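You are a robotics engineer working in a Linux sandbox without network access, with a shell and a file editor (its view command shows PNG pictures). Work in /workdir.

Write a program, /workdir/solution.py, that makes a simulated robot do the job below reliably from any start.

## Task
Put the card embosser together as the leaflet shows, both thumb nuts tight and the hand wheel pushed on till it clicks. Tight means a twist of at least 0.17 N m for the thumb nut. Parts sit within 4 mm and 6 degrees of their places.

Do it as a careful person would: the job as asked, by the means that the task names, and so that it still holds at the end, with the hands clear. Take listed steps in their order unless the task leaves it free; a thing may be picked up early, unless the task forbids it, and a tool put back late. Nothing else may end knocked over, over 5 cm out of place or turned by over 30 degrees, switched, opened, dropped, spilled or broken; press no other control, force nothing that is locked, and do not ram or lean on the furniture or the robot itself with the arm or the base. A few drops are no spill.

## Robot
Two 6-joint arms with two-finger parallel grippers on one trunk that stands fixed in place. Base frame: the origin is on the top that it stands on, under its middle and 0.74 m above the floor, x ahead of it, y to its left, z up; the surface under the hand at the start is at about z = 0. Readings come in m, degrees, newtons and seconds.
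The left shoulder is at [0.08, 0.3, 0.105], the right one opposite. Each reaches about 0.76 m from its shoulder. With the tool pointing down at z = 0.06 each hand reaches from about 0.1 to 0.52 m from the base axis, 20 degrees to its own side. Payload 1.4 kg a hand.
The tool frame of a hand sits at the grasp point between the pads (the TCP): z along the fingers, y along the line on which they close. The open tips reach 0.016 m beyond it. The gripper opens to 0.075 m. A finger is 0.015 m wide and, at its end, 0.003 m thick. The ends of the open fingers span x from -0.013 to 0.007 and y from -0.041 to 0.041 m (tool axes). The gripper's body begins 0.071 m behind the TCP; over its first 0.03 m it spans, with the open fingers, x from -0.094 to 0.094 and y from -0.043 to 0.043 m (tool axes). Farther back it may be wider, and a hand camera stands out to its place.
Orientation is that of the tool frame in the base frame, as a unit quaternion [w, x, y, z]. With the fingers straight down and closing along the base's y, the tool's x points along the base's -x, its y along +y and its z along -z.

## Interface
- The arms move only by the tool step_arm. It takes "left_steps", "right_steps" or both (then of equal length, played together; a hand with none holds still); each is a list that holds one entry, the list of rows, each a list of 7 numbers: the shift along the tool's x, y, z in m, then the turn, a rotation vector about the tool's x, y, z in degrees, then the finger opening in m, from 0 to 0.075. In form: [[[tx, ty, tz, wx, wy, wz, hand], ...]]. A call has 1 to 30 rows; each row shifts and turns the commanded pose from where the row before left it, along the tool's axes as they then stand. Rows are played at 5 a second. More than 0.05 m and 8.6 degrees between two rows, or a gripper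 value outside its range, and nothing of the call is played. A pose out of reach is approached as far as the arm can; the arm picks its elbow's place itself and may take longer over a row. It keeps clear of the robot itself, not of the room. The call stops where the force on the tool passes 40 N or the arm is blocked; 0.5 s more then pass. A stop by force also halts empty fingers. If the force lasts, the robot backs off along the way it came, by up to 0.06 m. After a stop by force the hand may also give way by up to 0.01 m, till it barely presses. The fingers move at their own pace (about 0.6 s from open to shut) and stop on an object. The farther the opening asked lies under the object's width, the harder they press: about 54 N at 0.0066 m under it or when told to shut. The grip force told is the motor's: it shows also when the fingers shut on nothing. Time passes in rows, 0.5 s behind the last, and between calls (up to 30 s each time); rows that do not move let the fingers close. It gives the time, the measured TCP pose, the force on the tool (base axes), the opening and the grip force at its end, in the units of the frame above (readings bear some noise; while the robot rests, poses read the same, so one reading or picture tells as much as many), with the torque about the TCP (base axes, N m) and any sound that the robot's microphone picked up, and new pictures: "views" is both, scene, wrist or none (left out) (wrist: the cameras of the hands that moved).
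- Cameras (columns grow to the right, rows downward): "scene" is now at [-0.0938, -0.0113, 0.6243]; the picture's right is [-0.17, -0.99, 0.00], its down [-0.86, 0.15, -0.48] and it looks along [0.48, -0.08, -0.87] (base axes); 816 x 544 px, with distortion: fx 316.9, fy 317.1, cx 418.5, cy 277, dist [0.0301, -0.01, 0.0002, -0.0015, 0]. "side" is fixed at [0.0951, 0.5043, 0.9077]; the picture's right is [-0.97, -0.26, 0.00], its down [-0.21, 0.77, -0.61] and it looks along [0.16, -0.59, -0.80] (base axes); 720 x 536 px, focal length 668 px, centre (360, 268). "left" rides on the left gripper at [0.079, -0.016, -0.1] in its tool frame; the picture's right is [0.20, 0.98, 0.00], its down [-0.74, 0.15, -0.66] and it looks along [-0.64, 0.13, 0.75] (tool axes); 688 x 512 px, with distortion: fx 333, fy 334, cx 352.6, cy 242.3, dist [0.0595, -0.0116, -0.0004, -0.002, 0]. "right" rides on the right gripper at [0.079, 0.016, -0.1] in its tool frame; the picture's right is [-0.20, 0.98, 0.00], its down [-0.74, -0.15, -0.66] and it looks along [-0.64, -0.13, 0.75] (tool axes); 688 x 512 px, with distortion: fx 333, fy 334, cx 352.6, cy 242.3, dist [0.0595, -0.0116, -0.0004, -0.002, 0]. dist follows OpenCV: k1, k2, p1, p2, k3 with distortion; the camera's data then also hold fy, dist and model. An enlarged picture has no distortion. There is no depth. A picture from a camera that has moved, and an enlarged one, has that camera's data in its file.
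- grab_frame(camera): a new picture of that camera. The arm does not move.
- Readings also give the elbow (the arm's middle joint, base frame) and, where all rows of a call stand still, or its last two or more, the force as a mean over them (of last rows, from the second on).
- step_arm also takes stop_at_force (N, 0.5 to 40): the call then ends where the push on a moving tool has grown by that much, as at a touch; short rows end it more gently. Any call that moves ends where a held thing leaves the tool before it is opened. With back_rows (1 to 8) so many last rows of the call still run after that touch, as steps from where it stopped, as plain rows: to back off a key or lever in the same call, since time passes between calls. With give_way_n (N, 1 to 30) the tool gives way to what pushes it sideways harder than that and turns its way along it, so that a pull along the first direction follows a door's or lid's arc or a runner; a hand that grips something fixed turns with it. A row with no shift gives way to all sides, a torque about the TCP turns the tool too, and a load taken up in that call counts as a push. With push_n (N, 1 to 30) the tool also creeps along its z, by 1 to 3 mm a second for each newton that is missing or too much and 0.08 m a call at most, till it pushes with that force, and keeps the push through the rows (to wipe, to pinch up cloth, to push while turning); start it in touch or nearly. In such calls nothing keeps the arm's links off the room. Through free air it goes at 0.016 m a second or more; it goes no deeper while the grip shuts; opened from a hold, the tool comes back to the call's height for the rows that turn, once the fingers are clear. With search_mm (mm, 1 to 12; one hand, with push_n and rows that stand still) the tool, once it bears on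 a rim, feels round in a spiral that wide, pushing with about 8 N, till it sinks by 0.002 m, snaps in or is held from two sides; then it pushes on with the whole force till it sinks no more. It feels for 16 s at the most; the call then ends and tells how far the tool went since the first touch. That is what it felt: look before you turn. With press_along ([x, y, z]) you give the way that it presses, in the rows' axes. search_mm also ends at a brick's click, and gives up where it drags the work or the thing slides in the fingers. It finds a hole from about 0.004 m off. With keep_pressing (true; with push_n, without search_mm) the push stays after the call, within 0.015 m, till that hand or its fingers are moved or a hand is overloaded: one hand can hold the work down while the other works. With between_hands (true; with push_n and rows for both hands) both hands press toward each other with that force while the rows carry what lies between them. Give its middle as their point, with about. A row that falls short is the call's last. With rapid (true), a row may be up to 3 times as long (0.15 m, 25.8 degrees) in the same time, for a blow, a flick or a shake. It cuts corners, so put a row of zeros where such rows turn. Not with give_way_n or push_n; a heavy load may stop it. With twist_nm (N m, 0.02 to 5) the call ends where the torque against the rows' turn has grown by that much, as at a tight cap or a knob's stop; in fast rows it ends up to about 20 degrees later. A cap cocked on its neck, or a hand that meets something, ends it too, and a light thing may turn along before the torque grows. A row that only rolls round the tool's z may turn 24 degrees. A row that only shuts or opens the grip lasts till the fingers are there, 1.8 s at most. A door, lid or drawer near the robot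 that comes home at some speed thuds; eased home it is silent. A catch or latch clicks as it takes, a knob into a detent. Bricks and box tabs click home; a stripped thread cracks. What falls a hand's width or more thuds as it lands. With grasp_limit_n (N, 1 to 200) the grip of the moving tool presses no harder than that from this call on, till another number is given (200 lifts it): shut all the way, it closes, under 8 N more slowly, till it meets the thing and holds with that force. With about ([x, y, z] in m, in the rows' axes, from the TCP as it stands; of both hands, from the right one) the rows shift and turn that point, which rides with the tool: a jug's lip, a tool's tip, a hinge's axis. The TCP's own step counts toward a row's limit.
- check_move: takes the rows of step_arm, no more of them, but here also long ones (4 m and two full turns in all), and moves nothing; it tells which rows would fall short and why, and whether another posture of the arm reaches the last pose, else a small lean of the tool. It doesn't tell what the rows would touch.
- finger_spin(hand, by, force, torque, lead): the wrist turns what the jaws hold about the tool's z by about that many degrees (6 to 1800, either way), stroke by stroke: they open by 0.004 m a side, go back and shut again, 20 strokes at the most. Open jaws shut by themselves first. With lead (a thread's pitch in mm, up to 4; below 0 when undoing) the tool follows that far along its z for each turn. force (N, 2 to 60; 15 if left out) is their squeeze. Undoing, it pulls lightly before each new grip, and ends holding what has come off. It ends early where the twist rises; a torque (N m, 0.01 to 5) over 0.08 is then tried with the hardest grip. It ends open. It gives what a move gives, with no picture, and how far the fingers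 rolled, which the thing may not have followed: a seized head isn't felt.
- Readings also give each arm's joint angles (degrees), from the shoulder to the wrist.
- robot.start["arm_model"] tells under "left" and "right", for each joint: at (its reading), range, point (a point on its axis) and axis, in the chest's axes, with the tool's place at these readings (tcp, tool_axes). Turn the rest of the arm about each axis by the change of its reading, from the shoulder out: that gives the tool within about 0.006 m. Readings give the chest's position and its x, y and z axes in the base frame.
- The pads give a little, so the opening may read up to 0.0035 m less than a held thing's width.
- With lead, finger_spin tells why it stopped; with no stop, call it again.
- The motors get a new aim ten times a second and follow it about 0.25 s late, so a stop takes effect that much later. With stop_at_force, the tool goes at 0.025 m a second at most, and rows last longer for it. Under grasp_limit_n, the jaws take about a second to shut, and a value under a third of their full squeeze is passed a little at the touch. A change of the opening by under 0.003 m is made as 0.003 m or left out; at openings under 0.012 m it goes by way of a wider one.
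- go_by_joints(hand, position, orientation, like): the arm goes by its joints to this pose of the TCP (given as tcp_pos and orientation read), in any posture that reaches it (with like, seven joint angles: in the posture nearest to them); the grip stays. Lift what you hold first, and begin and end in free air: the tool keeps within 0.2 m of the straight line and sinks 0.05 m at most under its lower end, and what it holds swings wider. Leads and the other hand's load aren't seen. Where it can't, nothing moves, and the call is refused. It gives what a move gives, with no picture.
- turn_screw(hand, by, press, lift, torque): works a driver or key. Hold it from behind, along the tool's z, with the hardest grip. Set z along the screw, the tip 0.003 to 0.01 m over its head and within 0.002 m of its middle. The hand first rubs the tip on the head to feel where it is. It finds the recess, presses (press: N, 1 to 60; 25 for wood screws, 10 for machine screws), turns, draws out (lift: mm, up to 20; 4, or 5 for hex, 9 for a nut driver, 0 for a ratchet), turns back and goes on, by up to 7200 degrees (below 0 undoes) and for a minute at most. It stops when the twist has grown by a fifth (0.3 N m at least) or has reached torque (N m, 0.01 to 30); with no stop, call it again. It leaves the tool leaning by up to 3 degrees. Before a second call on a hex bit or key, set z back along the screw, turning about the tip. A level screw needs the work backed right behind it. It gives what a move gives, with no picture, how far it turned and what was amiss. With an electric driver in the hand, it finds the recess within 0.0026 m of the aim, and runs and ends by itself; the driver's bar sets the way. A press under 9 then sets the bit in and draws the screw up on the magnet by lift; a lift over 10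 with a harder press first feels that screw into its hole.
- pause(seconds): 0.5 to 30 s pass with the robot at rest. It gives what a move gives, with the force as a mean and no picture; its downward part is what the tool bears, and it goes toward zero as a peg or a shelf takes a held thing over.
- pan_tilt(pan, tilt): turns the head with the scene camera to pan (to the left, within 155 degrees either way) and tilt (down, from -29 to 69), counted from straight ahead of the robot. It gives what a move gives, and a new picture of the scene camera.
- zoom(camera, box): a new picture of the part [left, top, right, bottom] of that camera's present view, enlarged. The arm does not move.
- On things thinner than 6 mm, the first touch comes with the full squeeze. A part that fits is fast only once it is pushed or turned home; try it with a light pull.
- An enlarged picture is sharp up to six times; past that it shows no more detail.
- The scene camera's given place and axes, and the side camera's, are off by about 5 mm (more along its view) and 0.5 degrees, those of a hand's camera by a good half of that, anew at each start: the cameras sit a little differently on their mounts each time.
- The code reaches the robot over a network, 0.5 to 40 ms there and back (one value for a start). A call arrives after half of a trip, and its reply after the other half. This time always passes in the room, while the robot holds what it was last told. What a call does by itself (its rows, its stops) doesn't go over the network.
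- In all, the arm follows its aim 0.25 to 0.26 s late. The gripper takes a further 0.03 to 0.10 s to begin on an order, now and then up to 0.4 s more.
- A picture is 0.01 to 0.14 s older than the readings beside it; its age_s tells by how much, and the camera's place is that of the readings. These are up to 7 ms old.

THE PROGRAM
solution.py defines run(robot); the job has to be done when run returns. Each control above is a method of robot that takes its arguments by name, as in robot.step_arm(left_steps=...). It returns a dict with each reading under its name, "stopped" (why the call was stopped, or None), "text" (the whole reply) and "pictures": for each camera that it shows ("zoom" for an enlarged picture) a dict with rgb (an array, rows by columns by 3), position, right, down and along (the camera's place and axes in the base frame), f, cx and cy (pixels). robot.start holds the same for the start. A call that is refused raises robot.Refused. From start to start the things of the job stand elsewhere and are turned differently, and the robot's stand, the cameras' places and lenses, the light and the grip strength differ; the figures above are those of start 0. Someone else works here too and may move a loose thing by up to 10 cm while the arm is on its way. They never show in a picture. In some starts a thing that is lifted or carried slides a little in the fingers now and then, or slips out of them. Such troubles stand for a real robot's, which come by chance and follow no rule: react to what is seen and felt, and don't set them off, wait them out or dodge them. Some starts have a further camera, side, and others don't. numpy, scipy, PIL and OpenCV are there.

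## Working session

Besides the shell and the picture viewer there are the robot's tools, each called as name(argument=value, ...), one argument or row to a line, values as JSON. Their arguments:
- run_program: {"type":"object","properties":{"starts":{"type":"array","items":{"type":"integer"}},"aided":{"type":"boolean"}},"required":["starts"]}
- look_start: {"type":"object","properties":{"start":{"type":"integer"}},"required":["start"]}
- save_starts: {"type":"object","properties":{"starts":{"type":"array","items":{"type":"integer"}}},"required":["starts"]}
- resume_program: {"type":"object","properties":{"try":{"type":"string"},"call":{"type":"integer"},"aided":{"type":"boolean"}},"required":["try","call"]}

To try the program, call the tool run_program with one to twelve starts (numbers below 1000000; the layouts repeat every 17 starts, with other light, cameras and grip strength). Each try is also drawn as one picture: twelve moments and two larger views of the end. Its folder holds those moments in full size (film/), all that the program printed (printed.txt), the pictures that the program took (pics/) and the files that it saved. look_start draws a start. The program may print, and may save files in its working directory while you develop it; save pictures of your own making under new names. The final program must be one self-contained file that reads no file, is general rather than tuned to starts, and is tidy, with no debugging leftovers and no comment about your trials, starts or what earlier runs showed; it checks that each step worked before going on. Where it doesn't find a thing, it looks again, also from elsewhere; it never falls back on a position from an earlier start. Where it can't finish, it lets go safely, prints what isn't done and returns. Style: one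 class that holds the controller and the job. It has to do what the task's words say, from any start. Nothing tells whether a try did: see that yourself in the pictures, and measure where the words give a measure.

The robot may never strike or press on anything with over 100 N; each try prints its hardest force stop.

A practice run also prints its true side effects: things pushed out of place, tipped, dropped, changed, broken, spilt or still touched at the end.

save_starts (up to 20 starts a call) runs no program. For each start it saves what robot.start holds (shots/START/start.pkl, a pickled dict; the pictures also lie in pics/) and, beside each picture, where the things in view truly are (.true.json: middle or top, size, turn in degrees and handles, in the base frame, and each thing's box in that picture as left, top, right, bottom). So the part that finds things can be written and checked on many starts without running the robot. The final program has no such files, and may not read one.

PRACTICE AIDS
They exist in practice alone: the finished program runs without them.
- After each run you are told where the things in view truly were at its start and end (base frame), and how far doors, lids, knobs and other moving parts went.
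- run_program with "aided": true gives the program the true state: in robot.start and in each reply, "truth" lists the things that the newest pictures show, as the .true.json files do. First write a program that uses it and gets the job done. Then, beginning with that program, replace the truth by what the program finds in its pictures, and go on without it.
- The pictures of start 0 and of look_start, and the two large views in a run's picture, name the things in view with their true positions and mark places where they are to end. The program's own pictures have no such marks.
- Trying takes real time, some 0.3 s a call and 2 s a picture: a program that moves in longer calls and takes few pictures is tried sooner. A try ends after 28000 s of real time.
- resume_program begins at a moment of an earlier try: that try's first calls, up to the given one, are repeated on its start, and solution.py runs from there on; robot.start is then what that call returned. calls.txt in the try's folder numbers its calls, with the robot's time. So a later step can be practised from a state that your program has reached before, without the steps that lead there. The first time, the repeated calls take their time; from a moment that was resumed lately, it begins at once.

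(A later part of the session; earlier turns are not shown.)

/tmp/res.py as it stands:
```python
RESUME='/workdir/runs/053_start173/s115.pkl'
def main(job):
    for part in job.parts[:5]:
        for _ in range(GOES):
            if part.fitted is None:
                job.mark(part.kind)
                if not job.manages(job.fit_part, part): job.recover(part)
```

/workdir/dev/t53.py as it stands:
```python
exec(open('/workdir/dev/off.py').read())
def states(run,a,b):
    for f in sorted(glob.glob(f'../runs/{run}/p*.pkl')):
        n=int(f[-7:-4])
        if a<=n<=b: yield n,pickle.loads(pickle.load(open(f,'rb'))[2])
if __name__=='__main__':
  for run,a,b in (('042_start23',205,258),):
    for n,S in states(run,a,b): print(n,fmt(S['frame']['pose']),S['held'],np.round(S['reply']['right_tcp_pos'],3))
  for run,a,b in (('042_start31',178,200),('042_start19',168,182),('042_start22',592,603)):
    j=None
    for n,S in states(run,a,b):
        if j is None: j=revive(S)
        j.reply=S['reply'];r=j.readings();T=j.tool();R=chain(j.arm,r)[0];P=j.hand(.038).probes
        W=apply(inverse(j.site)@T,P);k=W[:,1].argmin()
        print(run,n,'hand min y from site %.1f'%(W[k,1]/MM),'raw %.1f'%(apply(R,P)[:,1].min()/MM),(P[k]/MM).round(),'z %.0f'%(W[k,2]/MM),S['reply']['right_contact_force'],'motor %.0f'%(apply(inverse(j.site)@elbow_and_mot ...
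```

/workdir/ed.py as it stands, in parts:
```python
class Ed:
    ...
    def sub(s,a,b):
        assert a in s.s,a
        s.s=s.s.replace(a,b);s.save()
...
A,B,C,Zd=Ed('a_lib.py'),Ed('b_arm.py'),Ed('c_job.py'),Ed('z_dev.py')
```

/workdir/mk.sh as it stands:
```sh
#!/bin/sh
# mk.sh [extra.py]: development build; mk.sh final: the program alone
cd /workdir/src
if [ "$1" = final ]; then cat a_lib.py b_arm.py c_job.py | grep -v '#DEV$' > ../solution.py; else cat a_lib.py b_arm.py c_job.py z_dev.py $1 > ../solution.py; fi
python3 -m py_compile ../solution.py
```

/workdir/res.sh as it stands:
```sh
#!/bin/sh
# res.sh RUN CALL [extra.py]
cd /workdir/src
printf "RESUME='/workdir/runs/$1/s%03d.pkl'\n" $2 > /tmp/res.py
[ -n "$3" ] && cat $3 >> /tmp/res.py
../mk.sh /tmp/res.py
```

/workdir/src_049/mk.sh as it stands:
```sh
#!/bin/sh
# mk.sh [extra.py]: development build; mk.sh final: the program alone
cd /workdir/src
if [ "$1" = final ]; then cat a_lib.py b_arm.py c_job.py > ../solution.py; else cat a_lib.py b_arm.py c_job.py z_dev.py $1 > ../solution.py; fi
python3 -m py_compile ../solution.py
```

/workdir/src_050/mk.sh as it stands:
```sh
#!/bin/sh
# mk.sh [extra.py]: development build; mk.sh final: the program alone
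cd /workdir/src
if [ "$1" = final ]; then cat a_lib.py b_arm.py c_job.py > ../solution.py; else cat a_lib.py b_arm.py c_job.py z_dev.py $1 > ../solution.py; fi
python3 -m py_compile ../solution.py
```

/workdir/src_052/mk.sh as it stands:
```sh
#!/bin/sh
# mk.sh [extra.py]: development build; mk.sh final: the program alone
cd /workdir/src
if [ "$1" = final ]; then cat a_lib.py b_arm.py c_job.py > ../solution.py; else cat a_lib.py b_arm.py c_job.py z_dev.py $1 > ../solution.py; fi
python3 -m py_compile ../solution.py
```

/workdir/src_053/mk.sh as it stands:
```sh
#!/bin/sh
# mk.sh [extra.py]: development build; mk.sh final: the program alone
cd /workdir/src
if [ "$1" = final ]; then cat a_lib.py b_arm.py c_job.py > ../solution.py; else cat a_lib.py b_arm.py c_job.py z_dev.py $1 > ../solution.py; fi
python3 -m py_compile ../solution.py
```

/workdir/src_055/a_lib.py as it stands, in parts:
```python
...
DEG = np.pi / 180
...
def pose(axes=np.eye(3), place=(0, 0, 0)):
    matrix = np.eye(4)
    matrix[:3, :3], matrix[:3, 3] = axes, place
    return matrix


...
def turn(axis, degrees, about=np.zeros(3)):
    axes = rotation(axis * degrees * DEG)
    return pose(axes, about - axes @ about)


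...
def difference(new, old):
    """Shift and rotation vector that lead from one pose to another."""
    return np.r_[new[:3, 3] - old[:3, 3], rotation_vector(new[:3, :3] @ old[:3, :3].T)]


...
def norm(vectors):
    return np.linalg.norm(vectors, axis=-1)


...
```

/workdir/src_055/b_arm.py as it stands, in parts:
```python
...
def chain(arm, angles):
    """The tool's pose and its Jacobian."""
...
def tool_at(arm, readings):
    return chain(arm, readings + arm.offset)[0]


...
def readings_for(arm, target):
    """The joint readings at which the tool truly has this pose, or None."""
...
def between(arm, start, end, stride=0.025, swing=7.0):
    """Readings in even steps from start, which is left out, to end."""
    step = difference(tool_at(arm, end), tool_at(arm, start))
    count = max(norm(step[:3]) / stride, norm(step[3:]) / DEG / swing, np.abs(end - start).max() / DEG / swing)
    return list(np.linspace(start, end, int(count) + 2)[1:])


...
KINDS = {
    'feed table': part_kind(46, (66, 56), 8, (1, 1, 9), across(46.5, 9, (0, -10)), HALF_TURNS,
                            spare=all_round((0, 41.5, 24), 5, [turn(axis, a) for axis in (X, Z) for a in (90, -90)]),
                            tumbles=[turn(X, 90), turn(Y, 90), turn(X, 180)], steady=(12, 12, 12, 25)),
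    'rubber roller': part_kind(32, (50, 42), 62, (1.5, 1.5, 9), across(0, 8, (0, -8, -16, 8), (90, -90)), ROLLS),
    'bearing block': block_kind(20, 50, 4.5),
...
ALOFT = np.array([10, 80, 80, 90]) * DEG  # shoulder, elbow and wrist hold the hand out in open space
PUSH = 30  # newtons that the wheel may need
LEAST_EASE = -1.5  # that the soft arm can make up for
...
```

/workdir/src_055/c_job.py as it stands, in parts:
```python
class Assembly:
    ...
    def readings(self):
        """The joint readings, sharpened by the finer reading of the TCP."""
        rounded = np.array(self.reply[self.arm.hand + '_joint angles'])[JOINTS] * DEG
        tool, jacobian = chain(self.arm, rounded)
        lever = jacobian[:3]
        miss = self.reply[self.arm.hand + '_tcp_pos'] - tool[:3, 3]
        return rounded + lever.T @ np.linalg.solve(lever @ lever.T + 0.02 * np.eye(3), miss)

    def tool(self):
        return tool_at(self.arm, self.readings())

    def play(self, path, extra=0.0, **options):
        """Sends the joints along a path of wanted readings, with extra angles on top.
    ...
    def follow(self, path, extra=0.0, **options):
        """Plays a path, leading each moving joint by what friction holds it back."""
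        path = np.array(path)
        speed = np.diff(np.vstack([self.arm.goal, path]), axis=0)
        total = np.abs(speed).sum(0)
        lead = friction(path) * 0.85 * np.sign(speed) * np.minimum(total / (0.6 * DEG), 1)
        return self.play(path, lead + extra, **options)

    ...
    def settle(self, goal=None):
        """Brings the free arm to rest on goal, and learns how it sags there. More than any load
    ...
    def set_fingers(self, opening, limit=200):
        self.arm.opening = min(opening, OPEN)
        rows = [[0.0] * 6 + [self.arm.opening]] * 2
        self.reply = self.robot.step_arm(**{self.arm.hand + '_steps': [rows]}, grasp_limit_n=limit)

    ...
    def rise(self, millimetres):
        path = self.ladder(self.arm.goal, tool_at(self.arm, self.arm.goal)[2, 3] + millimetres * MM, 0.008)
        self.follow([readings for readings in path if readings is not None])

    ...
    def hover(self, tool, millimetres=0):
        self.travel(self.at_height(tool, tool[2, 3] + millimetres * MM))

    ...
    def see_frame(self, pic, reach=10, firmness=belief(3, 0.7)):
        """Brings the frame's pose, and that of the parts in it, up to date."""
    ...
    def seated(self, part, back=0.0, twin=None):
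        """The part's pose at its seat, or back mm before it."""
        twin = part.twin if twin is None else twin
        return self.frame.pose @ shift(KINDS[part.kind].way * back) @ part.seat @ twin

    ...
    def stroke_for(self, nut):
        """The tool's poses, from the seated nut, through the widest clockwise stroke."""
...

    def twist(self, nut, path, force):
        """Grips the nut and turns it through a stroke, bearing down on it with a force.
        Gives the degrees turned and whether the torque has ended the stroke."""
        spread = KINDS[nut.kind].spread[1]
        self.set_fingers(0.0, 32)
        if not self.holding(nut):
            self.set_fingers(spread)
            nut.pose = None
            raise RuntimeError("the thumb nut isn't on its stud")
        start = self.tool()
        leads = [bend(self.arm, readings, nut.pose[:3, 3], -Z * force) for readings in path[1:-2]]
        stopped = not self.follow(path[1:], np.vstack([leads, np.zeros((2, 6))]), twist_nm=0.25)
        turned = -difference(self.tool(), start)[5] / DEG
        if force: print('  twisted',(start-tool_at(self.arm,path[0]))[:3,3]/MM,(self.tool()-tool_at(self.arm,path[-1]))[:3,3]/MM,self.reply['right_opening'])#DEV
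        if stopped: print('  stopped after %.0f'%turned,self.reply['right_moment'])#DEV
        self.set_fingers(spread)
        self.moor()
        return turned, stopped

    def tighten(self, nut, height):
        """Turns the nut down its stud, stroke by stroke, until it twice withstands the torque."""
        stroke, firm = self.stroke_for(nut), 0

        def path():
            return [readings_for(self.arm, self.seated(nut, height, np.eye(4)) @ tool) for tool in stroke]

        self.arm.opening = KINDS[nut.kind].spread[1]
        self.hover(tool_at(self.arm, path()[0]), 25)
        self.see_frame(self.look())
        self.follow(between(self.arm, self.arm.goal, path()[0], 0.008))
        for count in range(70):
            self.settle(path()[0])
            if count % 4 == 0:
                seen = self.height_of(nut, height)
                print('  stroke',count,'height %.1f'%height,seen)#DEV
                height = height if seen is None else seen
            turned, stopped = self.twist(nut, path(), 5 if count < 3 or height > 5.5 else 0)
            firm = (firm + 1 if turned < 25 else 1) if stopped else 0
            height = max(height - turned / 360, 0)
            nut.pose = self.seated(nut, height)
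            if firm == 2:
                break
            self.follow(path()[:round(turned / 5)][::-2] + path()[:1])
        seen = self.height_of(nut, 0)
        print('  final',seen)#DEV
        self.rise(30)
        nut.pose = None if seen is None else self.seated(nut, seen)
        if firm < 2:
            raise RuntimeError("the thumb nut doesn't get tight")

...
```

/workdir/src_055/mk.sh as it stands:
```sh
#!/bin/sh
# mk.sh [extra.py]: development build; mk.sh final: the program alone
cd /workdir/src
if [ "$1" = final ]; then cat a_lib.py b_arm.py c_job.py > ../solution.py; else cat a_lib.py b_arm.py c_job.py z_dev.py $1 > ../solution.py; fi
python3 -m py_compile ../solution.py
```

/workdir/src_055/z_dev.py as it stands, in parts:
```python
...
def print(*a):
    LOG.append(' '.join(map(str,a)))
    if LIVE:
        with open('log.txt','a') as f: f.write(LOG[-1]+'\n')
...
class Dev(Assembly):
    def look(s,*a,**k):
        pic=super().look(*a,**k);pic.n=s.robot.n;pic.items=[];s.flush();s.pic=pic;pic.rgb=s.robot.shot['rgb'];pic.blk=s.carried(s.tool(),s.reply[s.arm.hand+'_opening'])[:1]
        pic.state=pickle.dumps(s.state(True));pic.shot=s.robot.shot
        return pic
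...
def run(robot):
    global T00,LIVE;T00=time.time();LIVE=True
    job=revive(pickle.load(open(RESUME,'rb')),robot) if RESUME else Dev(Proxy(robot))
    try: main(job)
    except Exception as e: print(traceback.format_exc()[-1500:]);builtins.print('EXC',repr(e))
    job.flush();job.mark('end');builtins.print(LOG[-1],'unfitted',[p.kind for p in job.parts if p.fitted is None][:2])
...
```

```bash
cd /workdir && cat dev/x4.py; sed -n 1,40p dev/t61.py
```

```text
def main(job):
    part=job.held;kind=KINDS[part.kind]
    def rep(s):
        job.see_both(part)
        print(s,'before %.1f'%job.before_seat(part),fmt(inverse(job.seated(part))@job.tool()@part.grip),'grip',fmt(part.grip),job.reply['right_contact_force'],job.reply['right_moment'])
    job.line_up(part,3)
    job.press(part,16,1);rep('in')
    assert job.before_seat(part)<15.5
    for force in (2,4,8,12,16,20,25,30):
        job.press(part,max(job.before_seat(part)-2,0),force)
        clicked='click' in job.reply['text']
        rep('force %d'%force)
        if clicked: break
    job.press(part,job.before_seat(part),0);rep('relaxed')
    job.let_go(kind.spread[1],70)
exec(open('t53.py').read().split("if __name__")[0])
for run,a,b in (('044_start53',478,498),('044_start65',470,527),('044_start64',515,530)):
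    for n,S in states(run,a,b):
        j=revive(S);r=j.readings();T=j.tool();o=j.arm.opening
        P=j.hand(o).probes;W=apply(inverse(j.site)@T,P);k=W[:,1].argmin()
        print(run,n,(r/DEG).round(),'F',S['reply']['right_contact_force'],S['reply']['right_moment'],'min y %.1f'%(W[k,1]/MM),(P[k]/MM).round(),'z %.0f'%(W[k,2]/MM),'axes y',T[1,:3].round(2),'wrist',(apply(inverse(j.site),elbow_and_motor(j.arm,r)[1][:3,3])/MM).round())
```

```bash
cd /workdir && cat > dev/x63.py <<'E'
def main(job):
    R=job.robot
    def yaw_of(nut):
        r=R.grab_frame(camera='right');t=[x for x in r['truth'] if x['name']=='thumb nut']
        t=min(t,key=lambda x:norm(np.array(x['centre'])-nut.pose[:3,3]));return t['yaw']
    for nut in job.parts[8:10]:
        stroke=job.stroke_for(nut);mid=stroke[len(stroke)//2]
        goal=readings_for(job.arm,job.seated(nut,0,np.eye(4))@mid)
        job.arm.opening=KINDS[nut.kind].spread[1]
        job.hover(tool_at(job.arm,goal),25);job.see_frame(job.look())
        goal=readings_for(job.arm,job.seated(nut,0,np.eye(4))@mid)
        job.follow(between(job.arm,job.arm.goal,goal,0.008))
        for grip in (0,1):
            job.settle(goal)
            if grip: job.set_fingers(0.0,32)
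            a0=job.tool();out=[]
            for k in range(1,(26 if grip else 9)):
                job.play([goal]*3,np.eye(6)[5]*k*0.4*DEG*SIGN(job,goal))
                m=np.array(job.reply['right_moment'])@job.tool()[:3,2]
                out.append('%.1f:%.2f/%.1f%s'%(k*0.4,m,difference(job.tool(),a0)[5]/DEG,'/%d'%yaw_of(nut) if grip and k%2 else ''))
            print('grip' if grip else 'free',' '.join(out))
            job.arm.goal=job.readings();job.play([job.arm.goal]);job.set_fingers(KINDS[nut.kind].spread[1])
        job.rise(30)
def SIGN(job,goal): return -np.sign(chain(job.arm,goal)[1][5,5])
E
./res.sh 055_start182 615 /workdir/dev/x63.py
```

```text
(no output)
```

resume_program(
  try="055_start182",
  call=615,
  aided=true,
)

```text
start 182: the program ran to its end; ended at 1791 s after 114 calls; force stops 0; side effects: none; picture: runs/056_start182/film.png
truly, at the start (base frame, m): rubber roller middle [0.412, -0.283, 0.022], turned 178.0 degrees; fluted roller middle [0.475, -0.295, 0.022], turned 178.0 degrees; bearing block middle [0.287, -0.295, 0.016], turned -92.0 degrees; pressure block middle [0.24, -0.293, 0.015], turned -92.0 degrees; bearing block middle [0.285, -0.339, 0.016], turned -92.0 degrees; pressure block middle [0.238, -0.338, 0.015], turned -92.0 degrees; bridge plate middle [0.347, -0.245, 0.018], turned -92.0 degrees; feed table middle [0.258, -0.211, 0.03], turned -92.0 degrees; thumb nut middle [0.285, -0.386, 0.013], turned -92.0 degrees; thumb nut middle [0.235, -0.383, 0.013], turned -92.0 degrees; hand wheel middle [0.341, -0.373, 0.032], turned -2.0 degrees; parts board middle [0.363, -0.286, 0.007], turned -92.0 degrees; tie ribbon middle [0.364, 0.105, 0.001]; leaflet middle [0.634, -0.27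, 0.133], turned -90.0 degrees; leaflet middle [0.634, 0.16, 0.133], turned -90.0 degrees; leaflet middle [0.634, 0.59, 0.133], turned -90.0 degrees
truly, at the end (base frame, m): rubber roller middle [0.38, -0.056, 0.046], turned 180.0 degrees; fluted roller middle [0.38, -0.067, 0.078], turned -180.0 degrees; bearing block middle [0.38, -0.125, 0.062], turned -90.0 degrees; pressure block middle [0.38, -0.125, 0.093], turned -90.0 degrees; bearing block middle [0.38, -0.005, 0.062], turned -89.0 degrees; pressure block middle [0.38, -0.005, 0.093], turned -90.0 degrees; bridge plate middle [0.38, -0.064, 0.106], turned -90.0 degrees; feed table middle [0.326, -0.066, 0.038], turned -90.0 degrees; thumb nut middle [0.363, -0.125, 0.117], turned -117.0 degrees; thumb nut middle [0.397, -0.005, 0.117], turned -129.0 degrees; hand wheel middle [0.341, -0.373, 0.032], turned -2.0 degrees; tie ribbon middle [0.364, 0.105, 0.001]; leaflet middle [0.634, 0.16, 0.133], turned -90.0 degrees; parts board middle [0.363, -0.286, 0.007], turned -92.0 degrees; leaflet middle [0.634, 0.59, 0.133], turned -90.0 degrees; leaflet middle [0.634, -0.27, 0.133], turned -90.0 degrees
== call 729 t 1791 real 72 end unfitted ['hand wheel']
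```

```bash
cd /workdir && grep -v "grab_frame" runs/056_start182/log.txt | cut -c1-700
```

```text
  stroke 60 10
free 0.4:0.01/-0.0 0.8:-0.03/-0.1 1.2:-0.03/-0.4 1.6:-0.03/-0.7 2.0:-0.00/-1.2 2.4:-0.03/-1.5 2.8:-0.04/-1.9 3.2:-0.03/-2.3
grip 0.4:-0.11/-0.1/-112 0.8:-0.11/-0.2 1.2:-0.12/-0.2/-112 1.6:-0.17/-0.3 2.0:-0.15/-0.3/-112 2.4:-0.22/-0.3 2.8:-0.26/-0.6/-112 3.2:-0.23/-0.8 3.6:-0.28/-0.9/-112 4.0:-0.32/-1.2 4.4:-0.34/-1.5/-113 4.8:-0.33/-1.8 5.2:-0.37/-2.2/-114 5.6:-0.31/-2.5 6.0:-0.36/-2.9/-114 6.4:-0.35/-3.3 6.8:-0.32/-3.7/-115 7.2:-0.40/-4.0 7.6:-0.42/-4.2/-115 8.0:-0.47/-4.6 8.4:-0.39/-4.9/-116 8.8:-0.47/-5.6 9.2:-0.41/-5.9/-116 9.6:-0.38/-6.3 10.0:-0.41/-6.6/-117
  stroke 60 20
free 0.4:0.00/0.1 0.8:0.02/-0.1 1.2:-0.04/-0.4 1.6:-0.05/-0.4 2.0:-0.04/-0.8 2.4:-0.03/-1.2 2.8:-0.06/-1.5 3.2:-0.04/-1.9
grip 0.4:-0.08/0.1/-126 0.8:-0.07/-0.1 1.2:-0.09/-0.2/-126 1.6:-0.08/-0.2 2.0:-0.14/-0.2/-126 2.4:-0.23/-0.5 2.8:-0.22/-0.6/-126 3.2:-0.23/-0.7 3.6:-0.33/-1.0/-126 4.0:-0.27/-1.3 4.4:-0.30/-1.7/-127 4.8:-0.36/-2.1 5.2:-0.31/-2.4/-127 5.6:-0.29/-2.8 6.0:-0.30/-3.1/-127 6.4:-0.30/-3.7 6.8:-0.30/-4.1/-128 7.2:-0.22/-4.4 7.6:-0.28/-4.8/-128 8.0:-0.29/-5.3 8.4:-0.30/-5.4/-128 8.8:-0.28/-5.9 9.2:-0.28/-6.5/-129 9.6:-0.25/-6.7 10.0:-0.31/-7.4/-129
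== call 729 t 1791 real 72 end
```

```bash
cd /workdir && cat > dev/x63.py <<'E'
def main(job):
    R=job.robot
    def yaw_of(nut):
        r=R.grab_frame(camera='right');t=[x for x in r['truth'] if x['name']=='thumb nut']
        t=min(t,key=lambda x:norm(np.array(x['centre'])-nut.pose[:3,3]));return t['yaw']
    for nut in job.parts[9:7:-1]:
        stroke=job.stroke_for(nut);first=stroke[len(stroke)//4]
        def at(a): return readings_for(job.arm,job.seated(nut,0,np.eye(4))@turn(Z,-a)@first)
        job.arm.opening=KINDS[nut.kind].spread[1]
        job.hover(tool_at(job.arm,at(0)),25);job.see_frame(job.look())
        job.follow(between(job.arm,job.arm.goal,at(0),0.008))
        for grip in (0,1):
            job.settle(at(0));job.settle(at(0))
            if grip: job.set_fingers(0.0,200)
            a0=job.tool();out=[]
            for a in ([1,2,3,4,5,6,8,10,13,16,20,25,30,35,40,50,60] if grip else [2,4,8,13,20,30]):
                job.follow([at(a)]);job.reply=R.pause(seconds=1.5)
                out.append('%d:%s/%.1f%s'%(a,job.reply['right_moment'],difference(job.tool(),a0)[5]/DEG,'/%d'%yaw_of(nut) if grip else ''))
            print('grip' if grip else 'free','\n   '.join(out))
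            job.arm.goal=job.readings();job.play([job.arm.goal]);job.set_fingers(KINDS[nut.kind].spread[1])
            if not grip: job.follow([at(a) for a in (20,10,0)])
        job.rise(30)
E
./res.sh 055_start182 615 /workdir/dev/x63.py
```

```text
(no output)
```

resume_program(
  try="055_start182",
  call=615,
  aided=true,
)

```text
start 182: the program ran to its end; ended at 1878 s after 154 calls; force stops 0; side effects: none; picture: runs/057_start182/film.png
truly, at the start (base frame, m): rubber roller middle [0.412, -0.283, 0.022], turned 178.0 degrees; fluted roller middle [0.475, -0.295, 0.022], turned 178.0 degrees; bearing block middle [0.287, -0.295, 0.016], turned -92.0 degrees; pressure block middle [0.24, -0.293, 0.015], turned -92.0 degrees; bearing block middle [0.285, -0.339, 0.016], turned -92.0 degrees; pressure block middle [0.238, -0.338, 0.015], turned -92.0 degrees; bridge plate middle [0.347, -0.245, 0.018], turned -92.0 degrees; feed table middle [0.258, -0.211, 0.03], turned -92.0 degrees; thumb nut middle [0.285, -0.386, 0.013], turned -92.0 degrees; thumb nut middle [0.235, -0.383, 0.013], turned -92.0 degrees; hand wheel middle [0.341, -0.373, 0.032], turned -2.0 degrees; parts board middle [0.363, -0.286, 0.007], turned -92.0 degrees; tie ribbon middle [0.364, 0.105, 0.001]; leaflet middle [0.634, -0.27, 0.133], turned -90.0 degrees; leaflet middle [0.634, 0.16, 0.133], turned -90.0 degrees; leaflet middle [0.634, 0.59, 0.133], turned -90.0 degrees
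truly, at the end (base frame, m): rubber roller middle [0.38, -0.056, 0.046], turned 180.0 degrees; fluted roller middle [0.38, -0.067, 0.078], turned -180.0 degrees; bearing block middle [0.38, -0.125, 0.062], turned -90.0 degrees; pressure block middle [0.38, -0.125, 0.093], turned -90.0 degrees; bearing block middle [0.38, -0.005, 0.062], turned -89.0 degrees; bridge plate middle [0.38, -0.064, 0.106], turned -90.0 degrees; feed table middle [0.326, -0.066, 0.038], turned -90.0 degrees; thumb nut middle [0.363, -0.125, 0.117], turned -127.0 degrees; thumb nut middle [0.397, -0.005, 0.117], turned -142.0 degrees; hand wheel middle [0.341, -0.373, 0.032], turned -2.0 degrees; parts board middle [0.363, -0.286, 0.007], turned -92.0 degrees; tie ribbon middle [0.364, 0.105, 0.001]; leaflet middle [0.634, -0.27, 0.133], turned -90.0 degrees; leaflet middle [0.634, 0.59, 0.133], turned -90.0 degrees; leaflet middle [0.634, 0.16, 0.133], turned -90.0 degrees
== call 769 t 1878 real 119 end unfitted ['hand wheel']
```

```bash
cd /workdir && grep -v "grab_frame" runs/057_start182/log.txt | cut -c1-300
```

```text
  stroke 60 20
free 2:[0.01, 0.02, 0.03]/-2.0
   4:[0.0, 0.03, 0.06]/-3.9
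   8:[0.0, 0.07, 0.05]/-8.0
   13:[0.0, 0.07, 0.05]/-13.3
   20:[-0.05, 0.09, 0.08]/-20.2
   30:[0.0, 0.01, 0.02]/-30.2
grip 1:[-0.03, 0.16, 0.11]/-0.3/-126
   2:[-0.03, 0.15, 0.25]/-0.7/-126
   3:[-0.04, 0.1, 0.28]/-1.4/-127
   4:[-0.04, 0.17, 0.25]/-2.5/-127
   5:[-0.03, 0.12, 0.26]/-3.4/-128
   6:[0.03, 0.23, 0.26]/-4.5/-128
   8:[0.07, 0.26, 0.25]/-6.9/-128
   10:[0.03, 0.29, 0.23]/-8.8/-129
   13:[0.06, 0.3, 0.11]/-12.8/-129
   16:[0.08, 0.29, 0.13]/-15.9/-129
   20:[0.08, 0.24, 0.23]/-18.9/-129
   25:[0.04, 0.25, 0.42]/-22.9/-132
   30:[0.08, 0.24, 0.53]/-27.3/-136
   35:[0.13, 0.23, 0.58]/-31.6/-139
   40:[0.15, 0.16, 0.63]/-36.3/-141
   50:[0.3, 0.14, 0.48]/-47.7/-142
   60:[0.39, 0.12, 0.22]/-59.5/-142
  stroke 60 10
free 2:[0.06, -0.01, 0.07]/-2.2
   4:[0.03, 0.01, 0.02]/-4.2
   8:[0.04, 0.05, 0.04]/-8.0
   13:[-0.02, 0.04, 0.01]/-12.8
   20:[0.0, 0.05, 0.05]/-19.7
   30:[-0.01, 0.04, 0.07]/-30.3
grip 1:[-0.14, -0.26, 0.13]/-0.3/-112
   2:[-0.07, -0.09, 0.24]/-0.6/-112
   3:[0.15, -0.04, 0.26]/-1.2/-112
   4:[0.0, -0.1, 0.29]/-1.9/-113
   5:[0.15, 0.13, 0.36]/-2.6/-114
   6:[0.15, 0.05, 0.36]/-3.7/-115
   8:[0.18, 0.04, 0.37]/-5.3/-116
   10:[0.1, -0.01, 0.49]/-7.1/-118
   13:[0.2, 0.17, 0.47]/-9.8/-120
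   16:[0.12, 0.13, 0.53]/-12.5/-121
   20:[0.24, 0.27, 0.38]/-17.0/-122
   25:[-0.04, 0.08, 0.38]/-22.4/-122
   30:[0.03, 0.08, 0.23]/-28.2/-122
   35:[0.07, 0.09, 0.06]/-34.4/-122
   40:[-0.02, -0.03, 0.22]/-38.3/-123
   50:[0.07, 0.05, 0.69]/-45.4/-125
   60:[0.01, 0.05, 0.48]/-57.0/-126
== call 769 t 1878 real 119 end
```

```bash
cd /workdir && grep -h "gripped" runs/055_*/log.txt | awk '{print int($3)}' | sort -n | uniq -c | tr '\n' ';' ; cat > /tmp/e.py <<'E'
from ed import *
B.sub("PUSH = 30 ","TWISTS = [(32, 0.25), (32, 0.25), (42, 0.35)]  # grip in N and torque in N m for a nut's last strokes\nPUSH = 30 ")
C.sub('''    def twist(self, nut, path, force):
        """Grips the nut and turns it through a stroke, bearing down on it with a force.
        Gives the degrees turned and whether the torque has ended the stroke."""''','''    def twist(self, nut, path, force, grip, torque):
        """Grips the nut and turns it through a stroke, bearing down on it with a force.
        Gives the degrees turned and whether the torque has ended the stroke."""''')
C.sub("self.set_fingers(0.0, 32)","self.set_fingers(0.0, grip)")
C.sub("twist_nm=0.25)","twist_nm=torque)")
C.sub('''"""Turns the nut down its stud, stroke by stroke, until it twice withstands the torque."""''','''"""Turns the nut down its stud, stroke by stroke, until it twice withstands the torque.
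        A firmer stroke follows, in which the fingers would slip before the thread strips."""''')
C.sub('''            turned, stopped = self.twist(nut, path(), 5 if count < 3 or height > 5.5 else 0)
            firm = (firm + 1 if turned < 25 else 1) if stopped else 0
''','''            turned, stopped = self.twist(nut, path(), 5 if count < 3 or height > 5.5 else 0, *TWISTS[firm])
            firm = firm + 1 if firm == 2 or (stopped and turned < 35) else int(bool(stopped))
''')
C.sub("            if firm == 2:\n                break","            if firm == len(TWISTS):\n                break")
C.sub("        if firm < 2:\n","        if firm < len(TWISTS):\n")
C.sub("int(bool(stopped))","int(stopped)")
E
python3 /tmp/e.py; cat > dev/x64.py <<'E'
def yaw_of(job,nut):
    r=job.robot.grab_frame(camera='right');t=[x for x in r['truth'] if x['name']=='thumb nut']
    t=min(t,key=lambda x:norm(np.array(x['centre'])-nut.pose[:3,3]));return t['yaw']
class Gauge(Dev):
    def twist(s,nut,path,force,grip,torque):
        r=super().twist(nut,path,force,grip,torque)
        if r[1] or grip>32: print('  YAW',grip,'turned %.0f'%r[0],r[1],yaw_of(s,nut))
        return r
def main(job):
    job.__class__=Gauge;job.run();R=job.robot
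    for nut in job.parts[8:10]:
        stroke=job.stroke_for(nut);first=stroke[len(stroke)//4]
        def at(a): return readings_for(job.arm,job.seated(nut,0,np.eye(4))@turn(Z,-a)@first)
        job.arm.opening=KINDS[nut.kind].spread[1]
        job.hover(tool_at(job.arm,at(0)),25);job.see_frame(job.look())
        job.follow(between(job.arm,job.arm.goal,at(0),0.008))
        job.settle(at(0));job.settle(at(0));free=[]
        for a in (3,6,9,12):
            job.follow([at(a)]);free.append(R.pause(seconds=1.5)['right_moment'][2])
        job.follow([at(6),at(0)]);job.settle(at(0));y0=yaw_of(job,nut);job.set_fingers(0.0,200);out=[]
        for a in range(1,44,1):
            job.follow([at(a)]);m=R.pause(seconds=1.0)['right_moment'][2]-np.mean(free);y=(y0-yaw_of(job,nut))%360
            out.append('%.2f/%d'%(m,y))
            if 3<=y<180: break
        print('  TIGHT free %.2f'%np.mean(free),' '.join(out))
        job.arm.goal=job.readings();job.play([job.arm.goal]);job.set_fingers(KINDS[nut.kind].spread[1]);job.rise(30)
E
./mk.sh /workdir/dev/x64.py
```

```text
      2 31;      2 32;      1 33;      1 34;      1 38;      3 39;      2 40;      1 42;      3 43;      1 44;      1 45;      1 46;      1 47;      2 48;      9 49;     11 50;     16 51;     19 52;     15 53;     14 54;     19 55;      3 56;      7 57;      6 58;     12 59;      7 60;
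```

run_program(
  starts=[178,180,183,185,187,188],
  aided=true,
)

```text
start 178: the program ran to its end; ended at 1918 s after 776 calls; force stops 0; side effects: none; picture: runs/058_start178/film.png
truly, at the start (base frame, m): rubber roller middle [0.391, -0.275, 0.022], turned -171.0 degrees; fluted roller middle [0.455, -0.275, 0.022], turned -171.0 degrees; bearing block middle [0.27, -0.311, 0.016], turned -81.0 degrees; pressure block middle [0.223, -0.318, 0.015], turned -81.0 degrees; bearing block middle [0.277, -0.356, 0.016], turned -81.0 degrees; pressure block middle [0.23, -0.363, 0.015], turned -81.0 degrees; bridge plate middle [0.319, -0.251, 0.018], turned -81.0 degrees; feed table middle [0.226, -0.235, 0.03], turned -81.0 degrees; thumb nut middle [0.286, -0.401, 0.013], turned -81.0 degrees; thumb nut middle [0.236, -0.409, 0.013], turned -81.0 degrees; hand wheel middle [0.339, -0.377, 0.032], turned 9.0 degrees; parts board middle [0.343, -0.288, 0.007], turned -81.0 degrees; tie ribbon middle [0.364, 0.105, 0.001]; leaflet middle [0.634, -0.27, 0.133], turned -90.0 degrees; leaflet middle [0.634, 0.16, 0.133], turned -90.0 degrees; leaflet middle [0.634, 0.59, 0.133], turned -90.0 degrees
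truly, at the end (base frame, m): rubber roller middle [0.38, -0.056, 0.046], turned -180.0 degrees; fluted roller middle [0.38, -0.067, 0.078], turned 180.0 degrees; bearing block middle [0.38, -0.125, 0.062], turned -90.0 degrees; pressure block middle [0.38, -0.005, 0.093], turned -90.0 degrees; bearing block middle [0.38, -0.005, 0.062], turned -90.0 degrees; pressure block middle [0.38, -0.125, 0.093], turned -90.0 degrees; bridge plate middle [0.38, -0.064, 0.106], turned -91.0 degrees; feed table middle [0.326, -0.065, 0.038], turned -90.0 degrees; thumb nut middle [0.397, -0.005, 0.117], turned -89.0 degrees; thumb nut middle [0.363, -0.125, 0.117], turned -125.0 degrees; hand wheel middle [0.38, 0.017, 0.046], turned -180.0 degrees; tie ribbon middle [0.364, 0.105, 0.001]; leaflet middle [0.634, 0.16, 0.133], turned -90.0 degrees; parts board middle [0.343, -0.288, 0.007], turned -81.0 degrees; leaflet middle [0.634, 0.59, 0.133], turned -90.0 degrees; leaflet middle [0.634, -0.27, 0.133], turned -90.0 degrees
== call 776 t 1918 real 914 end unfitted []

start 180: the program ran to its end; ended at 1783 s after 710 calls; force stops 0; side effects: none; picture: runs/058_start180/film.png
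truly, at the start (base frame, m): rubber roller middle [0.399, -0.281, 0.022], turned -167.0 degrees; fluted roller middle [0.462, -0.277, 0.022], turned -167.0 degrees; bearing block middle [0.281, -0.327, 0.016], turned -77.0 degrees; pressure block middle [0.235, -0.338, 0.015], turned -77.0 degrees; bearing block middle [0.291, -0.371, 0.016], turned -77.0 degrees; pressure block middle [0.245, -0.382, 0.015], turned -77.0 degrees; bridge plate middle [0.325, -0.263, 0.018], turned -77.0 degrees; feed table middle [0.231, -0.255, 0.03], turned -77.0 degrees; thumb nut middle [0.304, -0.415, 0.013], turned -77.0 degrees; thumb nut middle [0.255, -0.427, 0.013], turned -77.0 degrees; hand wheel middle [0.355, -0.387, 0.032], turned 13.0 degrees; parts board middle [0.352, -0.298, 0.007], turned -77.0 degrees; tie ribbon middle [0.364, 0.105, 0.001]; leaflet middle [0.634, -0.27, 0.133], turned -90.0 degrees; leaflet middle [0.634, 0.16, 0.133], turned -90.0 degrees; leaflet middle [0.634, 0.59, 0.133], turned -90.0 degrees
truly, at the end (base frame, m): rubber roller middle [0.38, -0.056, 0.046], turned 180.0 degrees; fluted roller middle [0.38, -0.067, 0.078], turned -180.0 degrees; bearing block middle [0.38, -0.005, 0.062], turned -90.0 degrees; pressure block middle [0.38, -0.005, 0.093], turned -90.0 degrees; bearing block middle [0.38, -0.125, 0.062], turned -90.0 degrees; pressure block middle [0.38, -0.125, 0.093], turned -90.0 degrees; bridge plate middle [0.38, -0.064, 0.106], turned -90.0 degrees; feed table middle [0.326, -0.065, 0.038], turned -90.0 degrees; thumb nut middle [0.363, -0.125, 0.117], turned -118.0 degrees; thumb nut middle [0.397, -0.005, 0.117], turned -26.0 degrees; hand wheel middle [0.38, 0.016, 0.046], turned 180.0 degrees; tie ribbon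 middle [0.364, 0.105, 0.001]; leaflet middle [0.634, 0.16, 0.133], turned -90.0 degrees; parts board middle [0.351, -0.298, 0.007], turned -77.0 degrees; leaflet middle [0.634, 0.59, 0.133], turned -90.0 degrees; leaflet middle [0.634, -0.27, 0.133], turned -90.0 degrees
== call 710 t 1783 real 842 end unfitted []

start 183: the program ran to its end; ended at 1961 s after 787 calls; force stops 0; side effects: none; picture: runs/058_start183/film.png
truly, at the start (base frame, m): rubber roller middle [0.371, -0.221, 0.022], turned -179.0 degrees; fluted roller middle [0.434, -0.23, 0.022], turned -179.0 degrees; bearing block middle [0.246, -0.239, 0.016], turned -89.0 degrees; pressure block middle [0.199, -0.24, 0.015], turned -89.0 degrees; bearing block middle [0.247, -0.284, 0.016], turned -89.0 degrees; pressure block middle [0.2, -0.285, 0.015], turned -89.0 degrees; bridge plate middle [0.304, -0.187, 0.018], turned -89.0 degrees; feed table middle [0.213, -0.158, 0.03], turned -89.0 degrees; thumb nut middle [0.249, -0.33, 0.013], turned -89.0 degrees; thumb nut middle [0.199, -0.331, 0.013], turned -89.0 degrees; hand wheel middle [0.305, -0.315, 0.032], turned 1.0 degrees; parts board middle [0.322, -0.226, 0.007], turned -89.0 degrees; leaflet middle [0.584, -0.22, 0.133], turned -90.0 degrees; tie ribbon middle [0.314, 0.155, 0.001]; leaflet middle [0.584, 0.21, 0.133], turned -90.0 degrees; leaflet middle [0.584, 0.64, 0.133], turned -90.0 degrees
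truly, at the end (base frame, m): rubber roller middle [0.33, -0.006, 0.046], turned 0.0 degrees; fluted roller middle [0.33, -0.014, 0.078], turned 180.0 degrees; bearing block middle [0.33, -0.075, 0.062], turned -90.0 degrees; pressure block middle [0.33, -0.075, 0.093], turned -90.0 degrees; bearing block middle [0.33, 0.045, 0.062], turned -90.0 degrees; pressure block middle [0.33, 0.045, 0.093], turned -91.0 degrees; bridge plate middle [0.33, -0.014, 0.106], turned -90.0 degrees; feed table middle [0.276, -0.015, 0.038], turned -90.0 degrees; thumb nut middle [0.313, -0.075, 0.117], turned -149.0 degrees; thumb nut middle [0.347, 0.045, 0.117], turned -39.0 degrees; hand wheel middle [0.33, 0.066, 0.046], turned -180.0 degrees; tie ribbon middle [0.314, 0.155, 0.001]; leaflet middle [0.584, 0.21, 0.133], turned -90.0 degrees; parts board middle [0.321, -0.226, 0.007], turned -89.0 degrees; leaflet middle [0.584, 0.64, 0.133], turned -90.0 degrees; leaflet middle [0.584, -0.22, 0.133], turned -90.0 degrees
== call 787 t 1961 real 946 end unfitted []

start 185: the program ran to its end; ended at 1866 s after 711 calls; force stops 0; side effects: none; picture: runs/058_start185/film.png
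truly, at the start (base frame, m): rubber roller middle [0.406, -0.321, 0.022], turned 179.0 degrees; fluted roller middle [0.468, -0.331, 0.022], turned 179.0 degrees; bearing block middle [0.28, -0.336, 0.016], turned -91.0 degrees; pressure block middle [0.233, -0.335, 0.015], turned -91.0 degrees; bearing block middle [0.28, -0.381, 0.016], turned -91.0 degrees; pressure block middle [0.233, -0.38, 0.015], turned -91.0 degrees; bridge plate middle [0.339, -0.285, 0.018], turned -91.0 degrees; feed table middle [0.249, -0.254, 0.03], turned -91.0 degrees; thumb nut middle [0.281, -0.427, 0.013], turned -91.0 degrees; thumb nut middle [0.231, -0.426, 0.013], turned -91.0 degrees; hand wheel middle [0.337, -0.413, 0.032], turned -1.0 degrees; parts board middle [0.356, -0.325, 0.007], turned -91.0 degrees; tie ribbon middle [0.364, 0.105, 0.001]; leaflet middle [0.634, -0.27, 0.133], turned -90.0 degrees; leaflet middle [0.634, 0.16, 0.133], turned -90.0 degrees; leaflet middle [0.634, 0.59, 0.133], turned -90.0 degrees
truly, at the end (base frame, m): rubber roller middle [0.38, -0.056, 0.046], turned 180.0 degrees; fluted roller middle [0.38, -0.067, 0.078], turned -180.0 degrees; bearing block middle [0.38, -0.125, 0.062], turned -90.0 degrees; pressure block middle [0.38, -0.005, 0.093], turned -90.0 degrees; bearing block middle [0.38, -0.005, 0.062], turned -90.0 degrees; pressure block middle [0.38, -0.125, 0.093], turned -90.0 degrees; bridge plate middle [0.38, -0.064, 0.106], turned -91.0 degrees; feed table middle [0.326, -0.065, 0.038], turned -90.0 degrees; thumb nut middle [0.397, -0.005, 0.117], turned 155.0 degrees; thumb nut middle [0.363, -0.125, 0.117], turned 141.0 degrees; hand wheel middle [0.38, 0.016, 0.046], turned 180.0 degrees; tie ribbon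 middle [0.364, 0.105, 0.001]; leaflet middle [0.634, 0.16, 0.133], turned -90.0 degrees; leaflet middle [0.634, 0.59, 0.133], turned -90.0 degrees; parts board middle [0.356, -0.325, 0.007], turned -91.0 degrees; leaflet middle [0.634, -0.27, 0.133], turned -90.0 degrees
== call 711 t 1866 real 858 end unfitted []

start 187: the program ran to its end; ended at 1915 s after 757 calls; force stops 0; side effects: none; picture: runs/058_start187/film.png
truly, at the start (base frame, m): rubber roller middle [0.409, -0.305, 0.022], turned 172.0 degrees; fluted roller middle [0.47, -0.324, 0.022], turned 172.0 degrees; bearing block middle [0.282, -0.304, 0.016], turned -98.0 degrees; pressure block middle [0.236, -0.297, 0.015], turned -98.0 degrees; bearing block middle [0.276, -0.348, 0.016], turned -98.0 degrees; pressure block middle [0.229, -0.341, 0.015], turned -98.0 degrees; bridge plate middle [0.347, -0.261, 0.018], turned -98.0 degrees; feed table middle [0.263, -0.218, 0.03], turned -98.0 degrees; thumb nut middle [0.271, -0.394, 0.013], turned -98.0 degrees; thumb nut middle [0.222, -0.387, 0.013], turned -98.0 degrees; hand wheel middle [0.329, -0.387, 0.032], turned -8.0 degrees; parts board middle [0.359, -0.303, 0.007], turned -98.0 degrees; tie ribbon middle [0.364, 0.105, 0.001]; leaflet middle [0.634, -0.27, 0.133], turned -90.0 degrees; leaflet middle [0.634, 0.16, 0.133], turned -90.0 degrees; leaflet middle [0.634, 0.59, 0.133], turned -90.0 degrees
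truly, at the end (base frame, m): rubber roller middle [0.38, -0.056, 0.046], turned -180.0 degrees; fluted roller middle [0.38, -0.067, 0.078], turned 180.0 degrees; bearing block middle [0.38, -0.125, 0.062], turned -90.0 degrees; pressure block middle [0.38, -0.125, 0.093], turned -90.0 degrees; bearing block middle [0.38, -0.005, 0.062], turned -90.0 degrees; pressure block middle [0.38, -0.005, 0.093], turned -90.0 degrees; bridge plate middle [0.381, -0.065, 0.106], turned -90.0 degrees; feed table middle [0.326, -0.065, 0.038], turned -90.0 degrees; thumb nut middle [0.363, -0.125, 0.117], turned -127.0 degrees; thumb nut middle [0.397, -0.005, 0.117], turned -110.0 degrees; hand wheel middle [0.38, 0.016, 0.046], turned -180.0 degrees; tie ribbon middle [0.364, 0.105, 0.001]; leaflet middle [0.634, 0.16, 0.133], turned -90.0 degrees; parts board middle [0.359, -0.303, 0.007], turned -98.0 degrees; leaflet middle [0.634, -0.27, 0.133], turned -90.0 degrees; leaflet middle [0.634, 0.59, 0.133], turned -90.0 degrees
== call 757 t 1915 real 900 end unfitted []

start 188: the program ran to its end; ended at 2021 s after 825 calls; force stops 0; side effects: none; picture: runs/058_start188/film.png
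truly, at the start (base frame, m): rubber roller middle [0.406, -0.261, 0.022], turned -179.0 degrees; fluted roller middle [0.469, -0.27, 0.022], turned -179.0 degrees; bearing block middle [0.281, -0.28, 0.016], turned -89.0 degrees; pressure block middle [0.234, -0.281, 0.015], turned -89.0 degrees; bearing block middle [0.281, -0.325, 0.016], turned -89.0 degrees; pressure block middle [0.234, -0.326, 0.015], turned -89.0 degrees; bridge plate middle [0.338, -0.227, 0.018], turned -89.0 degrees; feed table middle [0.247, -0.199, 0.03], turned -89.0 degrees; thumb nut middle [0.284, -0.371, 0.013], turned -89.0 degrees; thumb nut middle [0.234, -0.372, 0.013], turned -89.0 degrees; hand wheel middle [0.34, -0.355, 0.032], turned 1.0 degrees; parts board middle [0.356, -0.267, 0.007], turned -89.0 degrees; tie ribbon middle [0.364, 0.105, 0.001]; leaflet middle [0.634, -0.27, 0.133], turned -90.0 degrees; leaflet middle [0.634, 0.16, 0.133], turned -90.0 degrees; leaflet middle [0.634, 0.59, 0.133], turned -90.0 degrees
truly, at the end (base frame, m): rubber roller middle [0.38, -0.056, 0.046], turned 0.0 degrees; fluted roller middle [0.38, -0.064, 0.078], turned -180.0 degrees; bearing block middle [0.38, -0.125, 0.062], turned -90.0 degrees; pressure block middle [0.38, -0.125, 0.093], turned -90.0 degrees; bearing block middle [0.38, -0.005, 0.062], turned -90.0 degrees; pressure block middle [0.38, -0.005, 0.093], turned -90.0 degrees; bridge plate middle [0.38, -0.064, 0.106], turned -91.0 degrees; feed table middle [0.327, -0.065, 0.038], turned -90.0 degrees; thumb nut middle [0.397, -0.005, 0.117], turned -176.0 degrees; thumb nut middle [0.363, -0.125, 0.117], turned -146.0 degrees; hand wheel middle [0.38, 0.016, 0.046], turned -180.0 degrees; tie ribbon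 middle [0.364, 0.105, 0.001]; leaflet middle [0.634, 0.16, 0.133], turned -90.0 degrees; parts board middle [0.356, -0.266, 0.007], turned -89.0 degrees; leaflet middle [0.634, 0.59, 0.133], turned -90.0 degrees; leaflet middle [0.634, -0.27, 0.133], turned -90.0 degrees
== call 825 t 2021 real 947 end unfitted []
```

```bash
cd /workdir && for d in runs/058_*; do echo $d; grep -h "YAW" $d/log.txt | cut -c7- | tr '\n' ';'; echo; grep -h "TIGHT\|crack\|Trouble" $d/log.txt | cut -c1-330; done
```

```text
runs/058_start178
32 turned 27 True -114.0;32 turned 25 True -117.0;42 turned 32 True -122.0;32 turned 35 True -80.0;32 turned 4 True -84.0;42 turned 7 True -87.0;
Trouble: the bearing block has left the fingers.
  TIGHT free 0.05 0.08/0 0.19/0 0.27/1 0.27/1 0.26/2 0.30/2 0.34/2 0.35/3
  TIGHT free 0.04 0.06/0 0.20/1 0.10/1 0.10/1 0.09/1 0.11/1 0.08/1 0.00/1 0.04/1 0.01/1 0.09/1 0.15/1 0.17/1 0.23/1 0.27/2 0.29/2 0.34/2 0.38/3
runs/058_start180
32 turned 57 True -111.0;32 turned 23 True -113.0;42 turned 28 True -116.0;32 turned 45 True -18.0;32 turned 13 True -22.0;42 turned 16 True -23.0;
  TIGHT free 0.03 0.08/1 0.21/1 0.27/1 0.32/2 0.38/2 0.41/3
  TIGHT free 0.05 0.11/0 0.17/0 0.25/0 0.24/1 0.27/1 0.24/1 0.20/2 0.23/2 0.21/2 0.27/2 0.18/3
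runs/058_start183
32 turned 62 True -141.0;32 turned 4 True -141.0;42 turned 32 True -146.0;32 turned 31 True -21.0;32 turned 5 True -26.0;42 turned 11 True -36.0;
  TIGHT free 0.04 0.08/0 0.13/0 0.31/0 0.35/0 0.36/1 0.40/1 0.42/2 0.47/2 0.47/3
  TIGHT free 0.07 0.07/0 0.01/0 0.06/0 -0.01/0 0.06/0 0.09/0 0.12/0 0.21/0 0.27/0 0.29/1 0.36/1 0.33/1 0.36/1 0.48/2 0.48/2 0.56/2 0.54/3
runs/058_start185
32 turned 52 True 146.0;32 turned 16 True 146.0;42 turned 19 True 144.0;32 turned 45 True 163.0;32 turned 13 True 160.0;42 turned 16 True 158.0;
  TIGHT free 0.03 0.11/0 0.18/0 0.26/1 0.32/1 0.37/2 0.40/2 0.41/3
  TIGHT free 0.06 0.02/0 0.15/0 0.29/0 0.31/1 0.30/2 0.32/2 0.34/3
runs/058_start187
32 turned 32 True -119.0;32 turned 4 True -119.0;42 turned 6 True -124.0;32 turned 30 True -101.0;32 turned 24 True -104.0;42 turned 29 True -107.0;
  TIGHT free 0.05 0.02/0 0.09/0 0.19/0 0.16/1 0.30/1 0.28/1 0.31/2 0.34/2 0.35/3
  TIGHT free 0.04 0.17/0 0.21/0 0.28/0 0.43/1 0.44/1 0.52/2 0.51/3
runs/058_start188
32 turned 48 True -138.0;32 turned 13 True -139.0;42 turned 17 True -143.0;32 turned 54 True -168.0;32 turned 21 True -171.0;42 turned 23 True -173.0;
Trouble: the thumb nut has left the fingers.
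Trouble: the thumb nut has left the fingers.
  TIGHT free 0.04 0.08/0 0.23/0 0.22/0 0.31/1 0.34/2 0.35/2 0.38/3
  TIGHT free 0.06 0.10/0 0.18/0 0.33/1 0.35/1 0.41/2 0.39/2 0.50/3
```

```bash
cd /workdir && grep -n "== call" runs/058_start180/log.txt | tail -3; grep -h "gripped" runs/058_start180/log.txt | awk '{printf "%s ",$3}'; echo; grep -h "gripped" runs/058_start187/log.txt | awk '{printf "%s ",$3}';  grep -n "== call" runs/058_start187/log.txt | tail -3; cat > dev/x65.py <<'E'
def yaw_of(job,nut):
    r=job.robot.grab_frame(camera='right');t=[x for x in r['truth'] if x['name']=='thumb nut']
    t=min(t,key=lambda x:norm(np.array(x['centre'])-nut.pose[:3,3]));return t['yaw']
def main(job):
    for nut in job.parts[9:7:-1]:
        stroke=job.stroke_for(nut)
        path=lambda:[readings_for(job.arm,job.seated(nut,0,np.eye(4))@t) for t in stroke]
        job.arm.opening=KINDS[nut.kind].spread[1]
        job.hover(tool_at(job.arm,path()[0]),25);job.see_frame(job.look())
        job.follow(between(job.arm,job.arm.goal,path()[0],0.008))
        print('  YAW',yaw_of(job,nut))
        for grip,torque in ((42,.5),(42,.5),(42,3),(42,3),(200,3),(200,3),(200,3)):
            job.settle(path()[0])
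            turned,stopped=job.twist(nut,path(),0,grip,torque)
            print('  YAW',grip,torque,'turned %.0f'%turned,stopped,yaw_of(job,nut))
            job.follow(path()[:round(turned / 5)][::-2] + path()[:1])
        job.rise(30)
E
```

```text
171:== call 412 t 1041 real 521 thumb nut
216:== call 582 t 1550 real 712 hand wheel
260:== call 710 t 1783 real 842 end
34.5 56.9 58.1 58.0 57.3 57.4 58.1 57.3 46.4 47.9 56.9 56.5 
32.1 53.9 54.3 53.6 52.9 54.0 53.9 53.9 53.7 53.4 52.7 53.1 230:== call 616 t 1642 real 749 hand wheel
233:== call 618 t 1650 real 752 hand wheel
280:== call 757 t 1915 real 900 end
```

```bash
cd /workdir && ./res.sh 058_start180 582 /workdir/dev/x65.py
```

```text
(no output)
```

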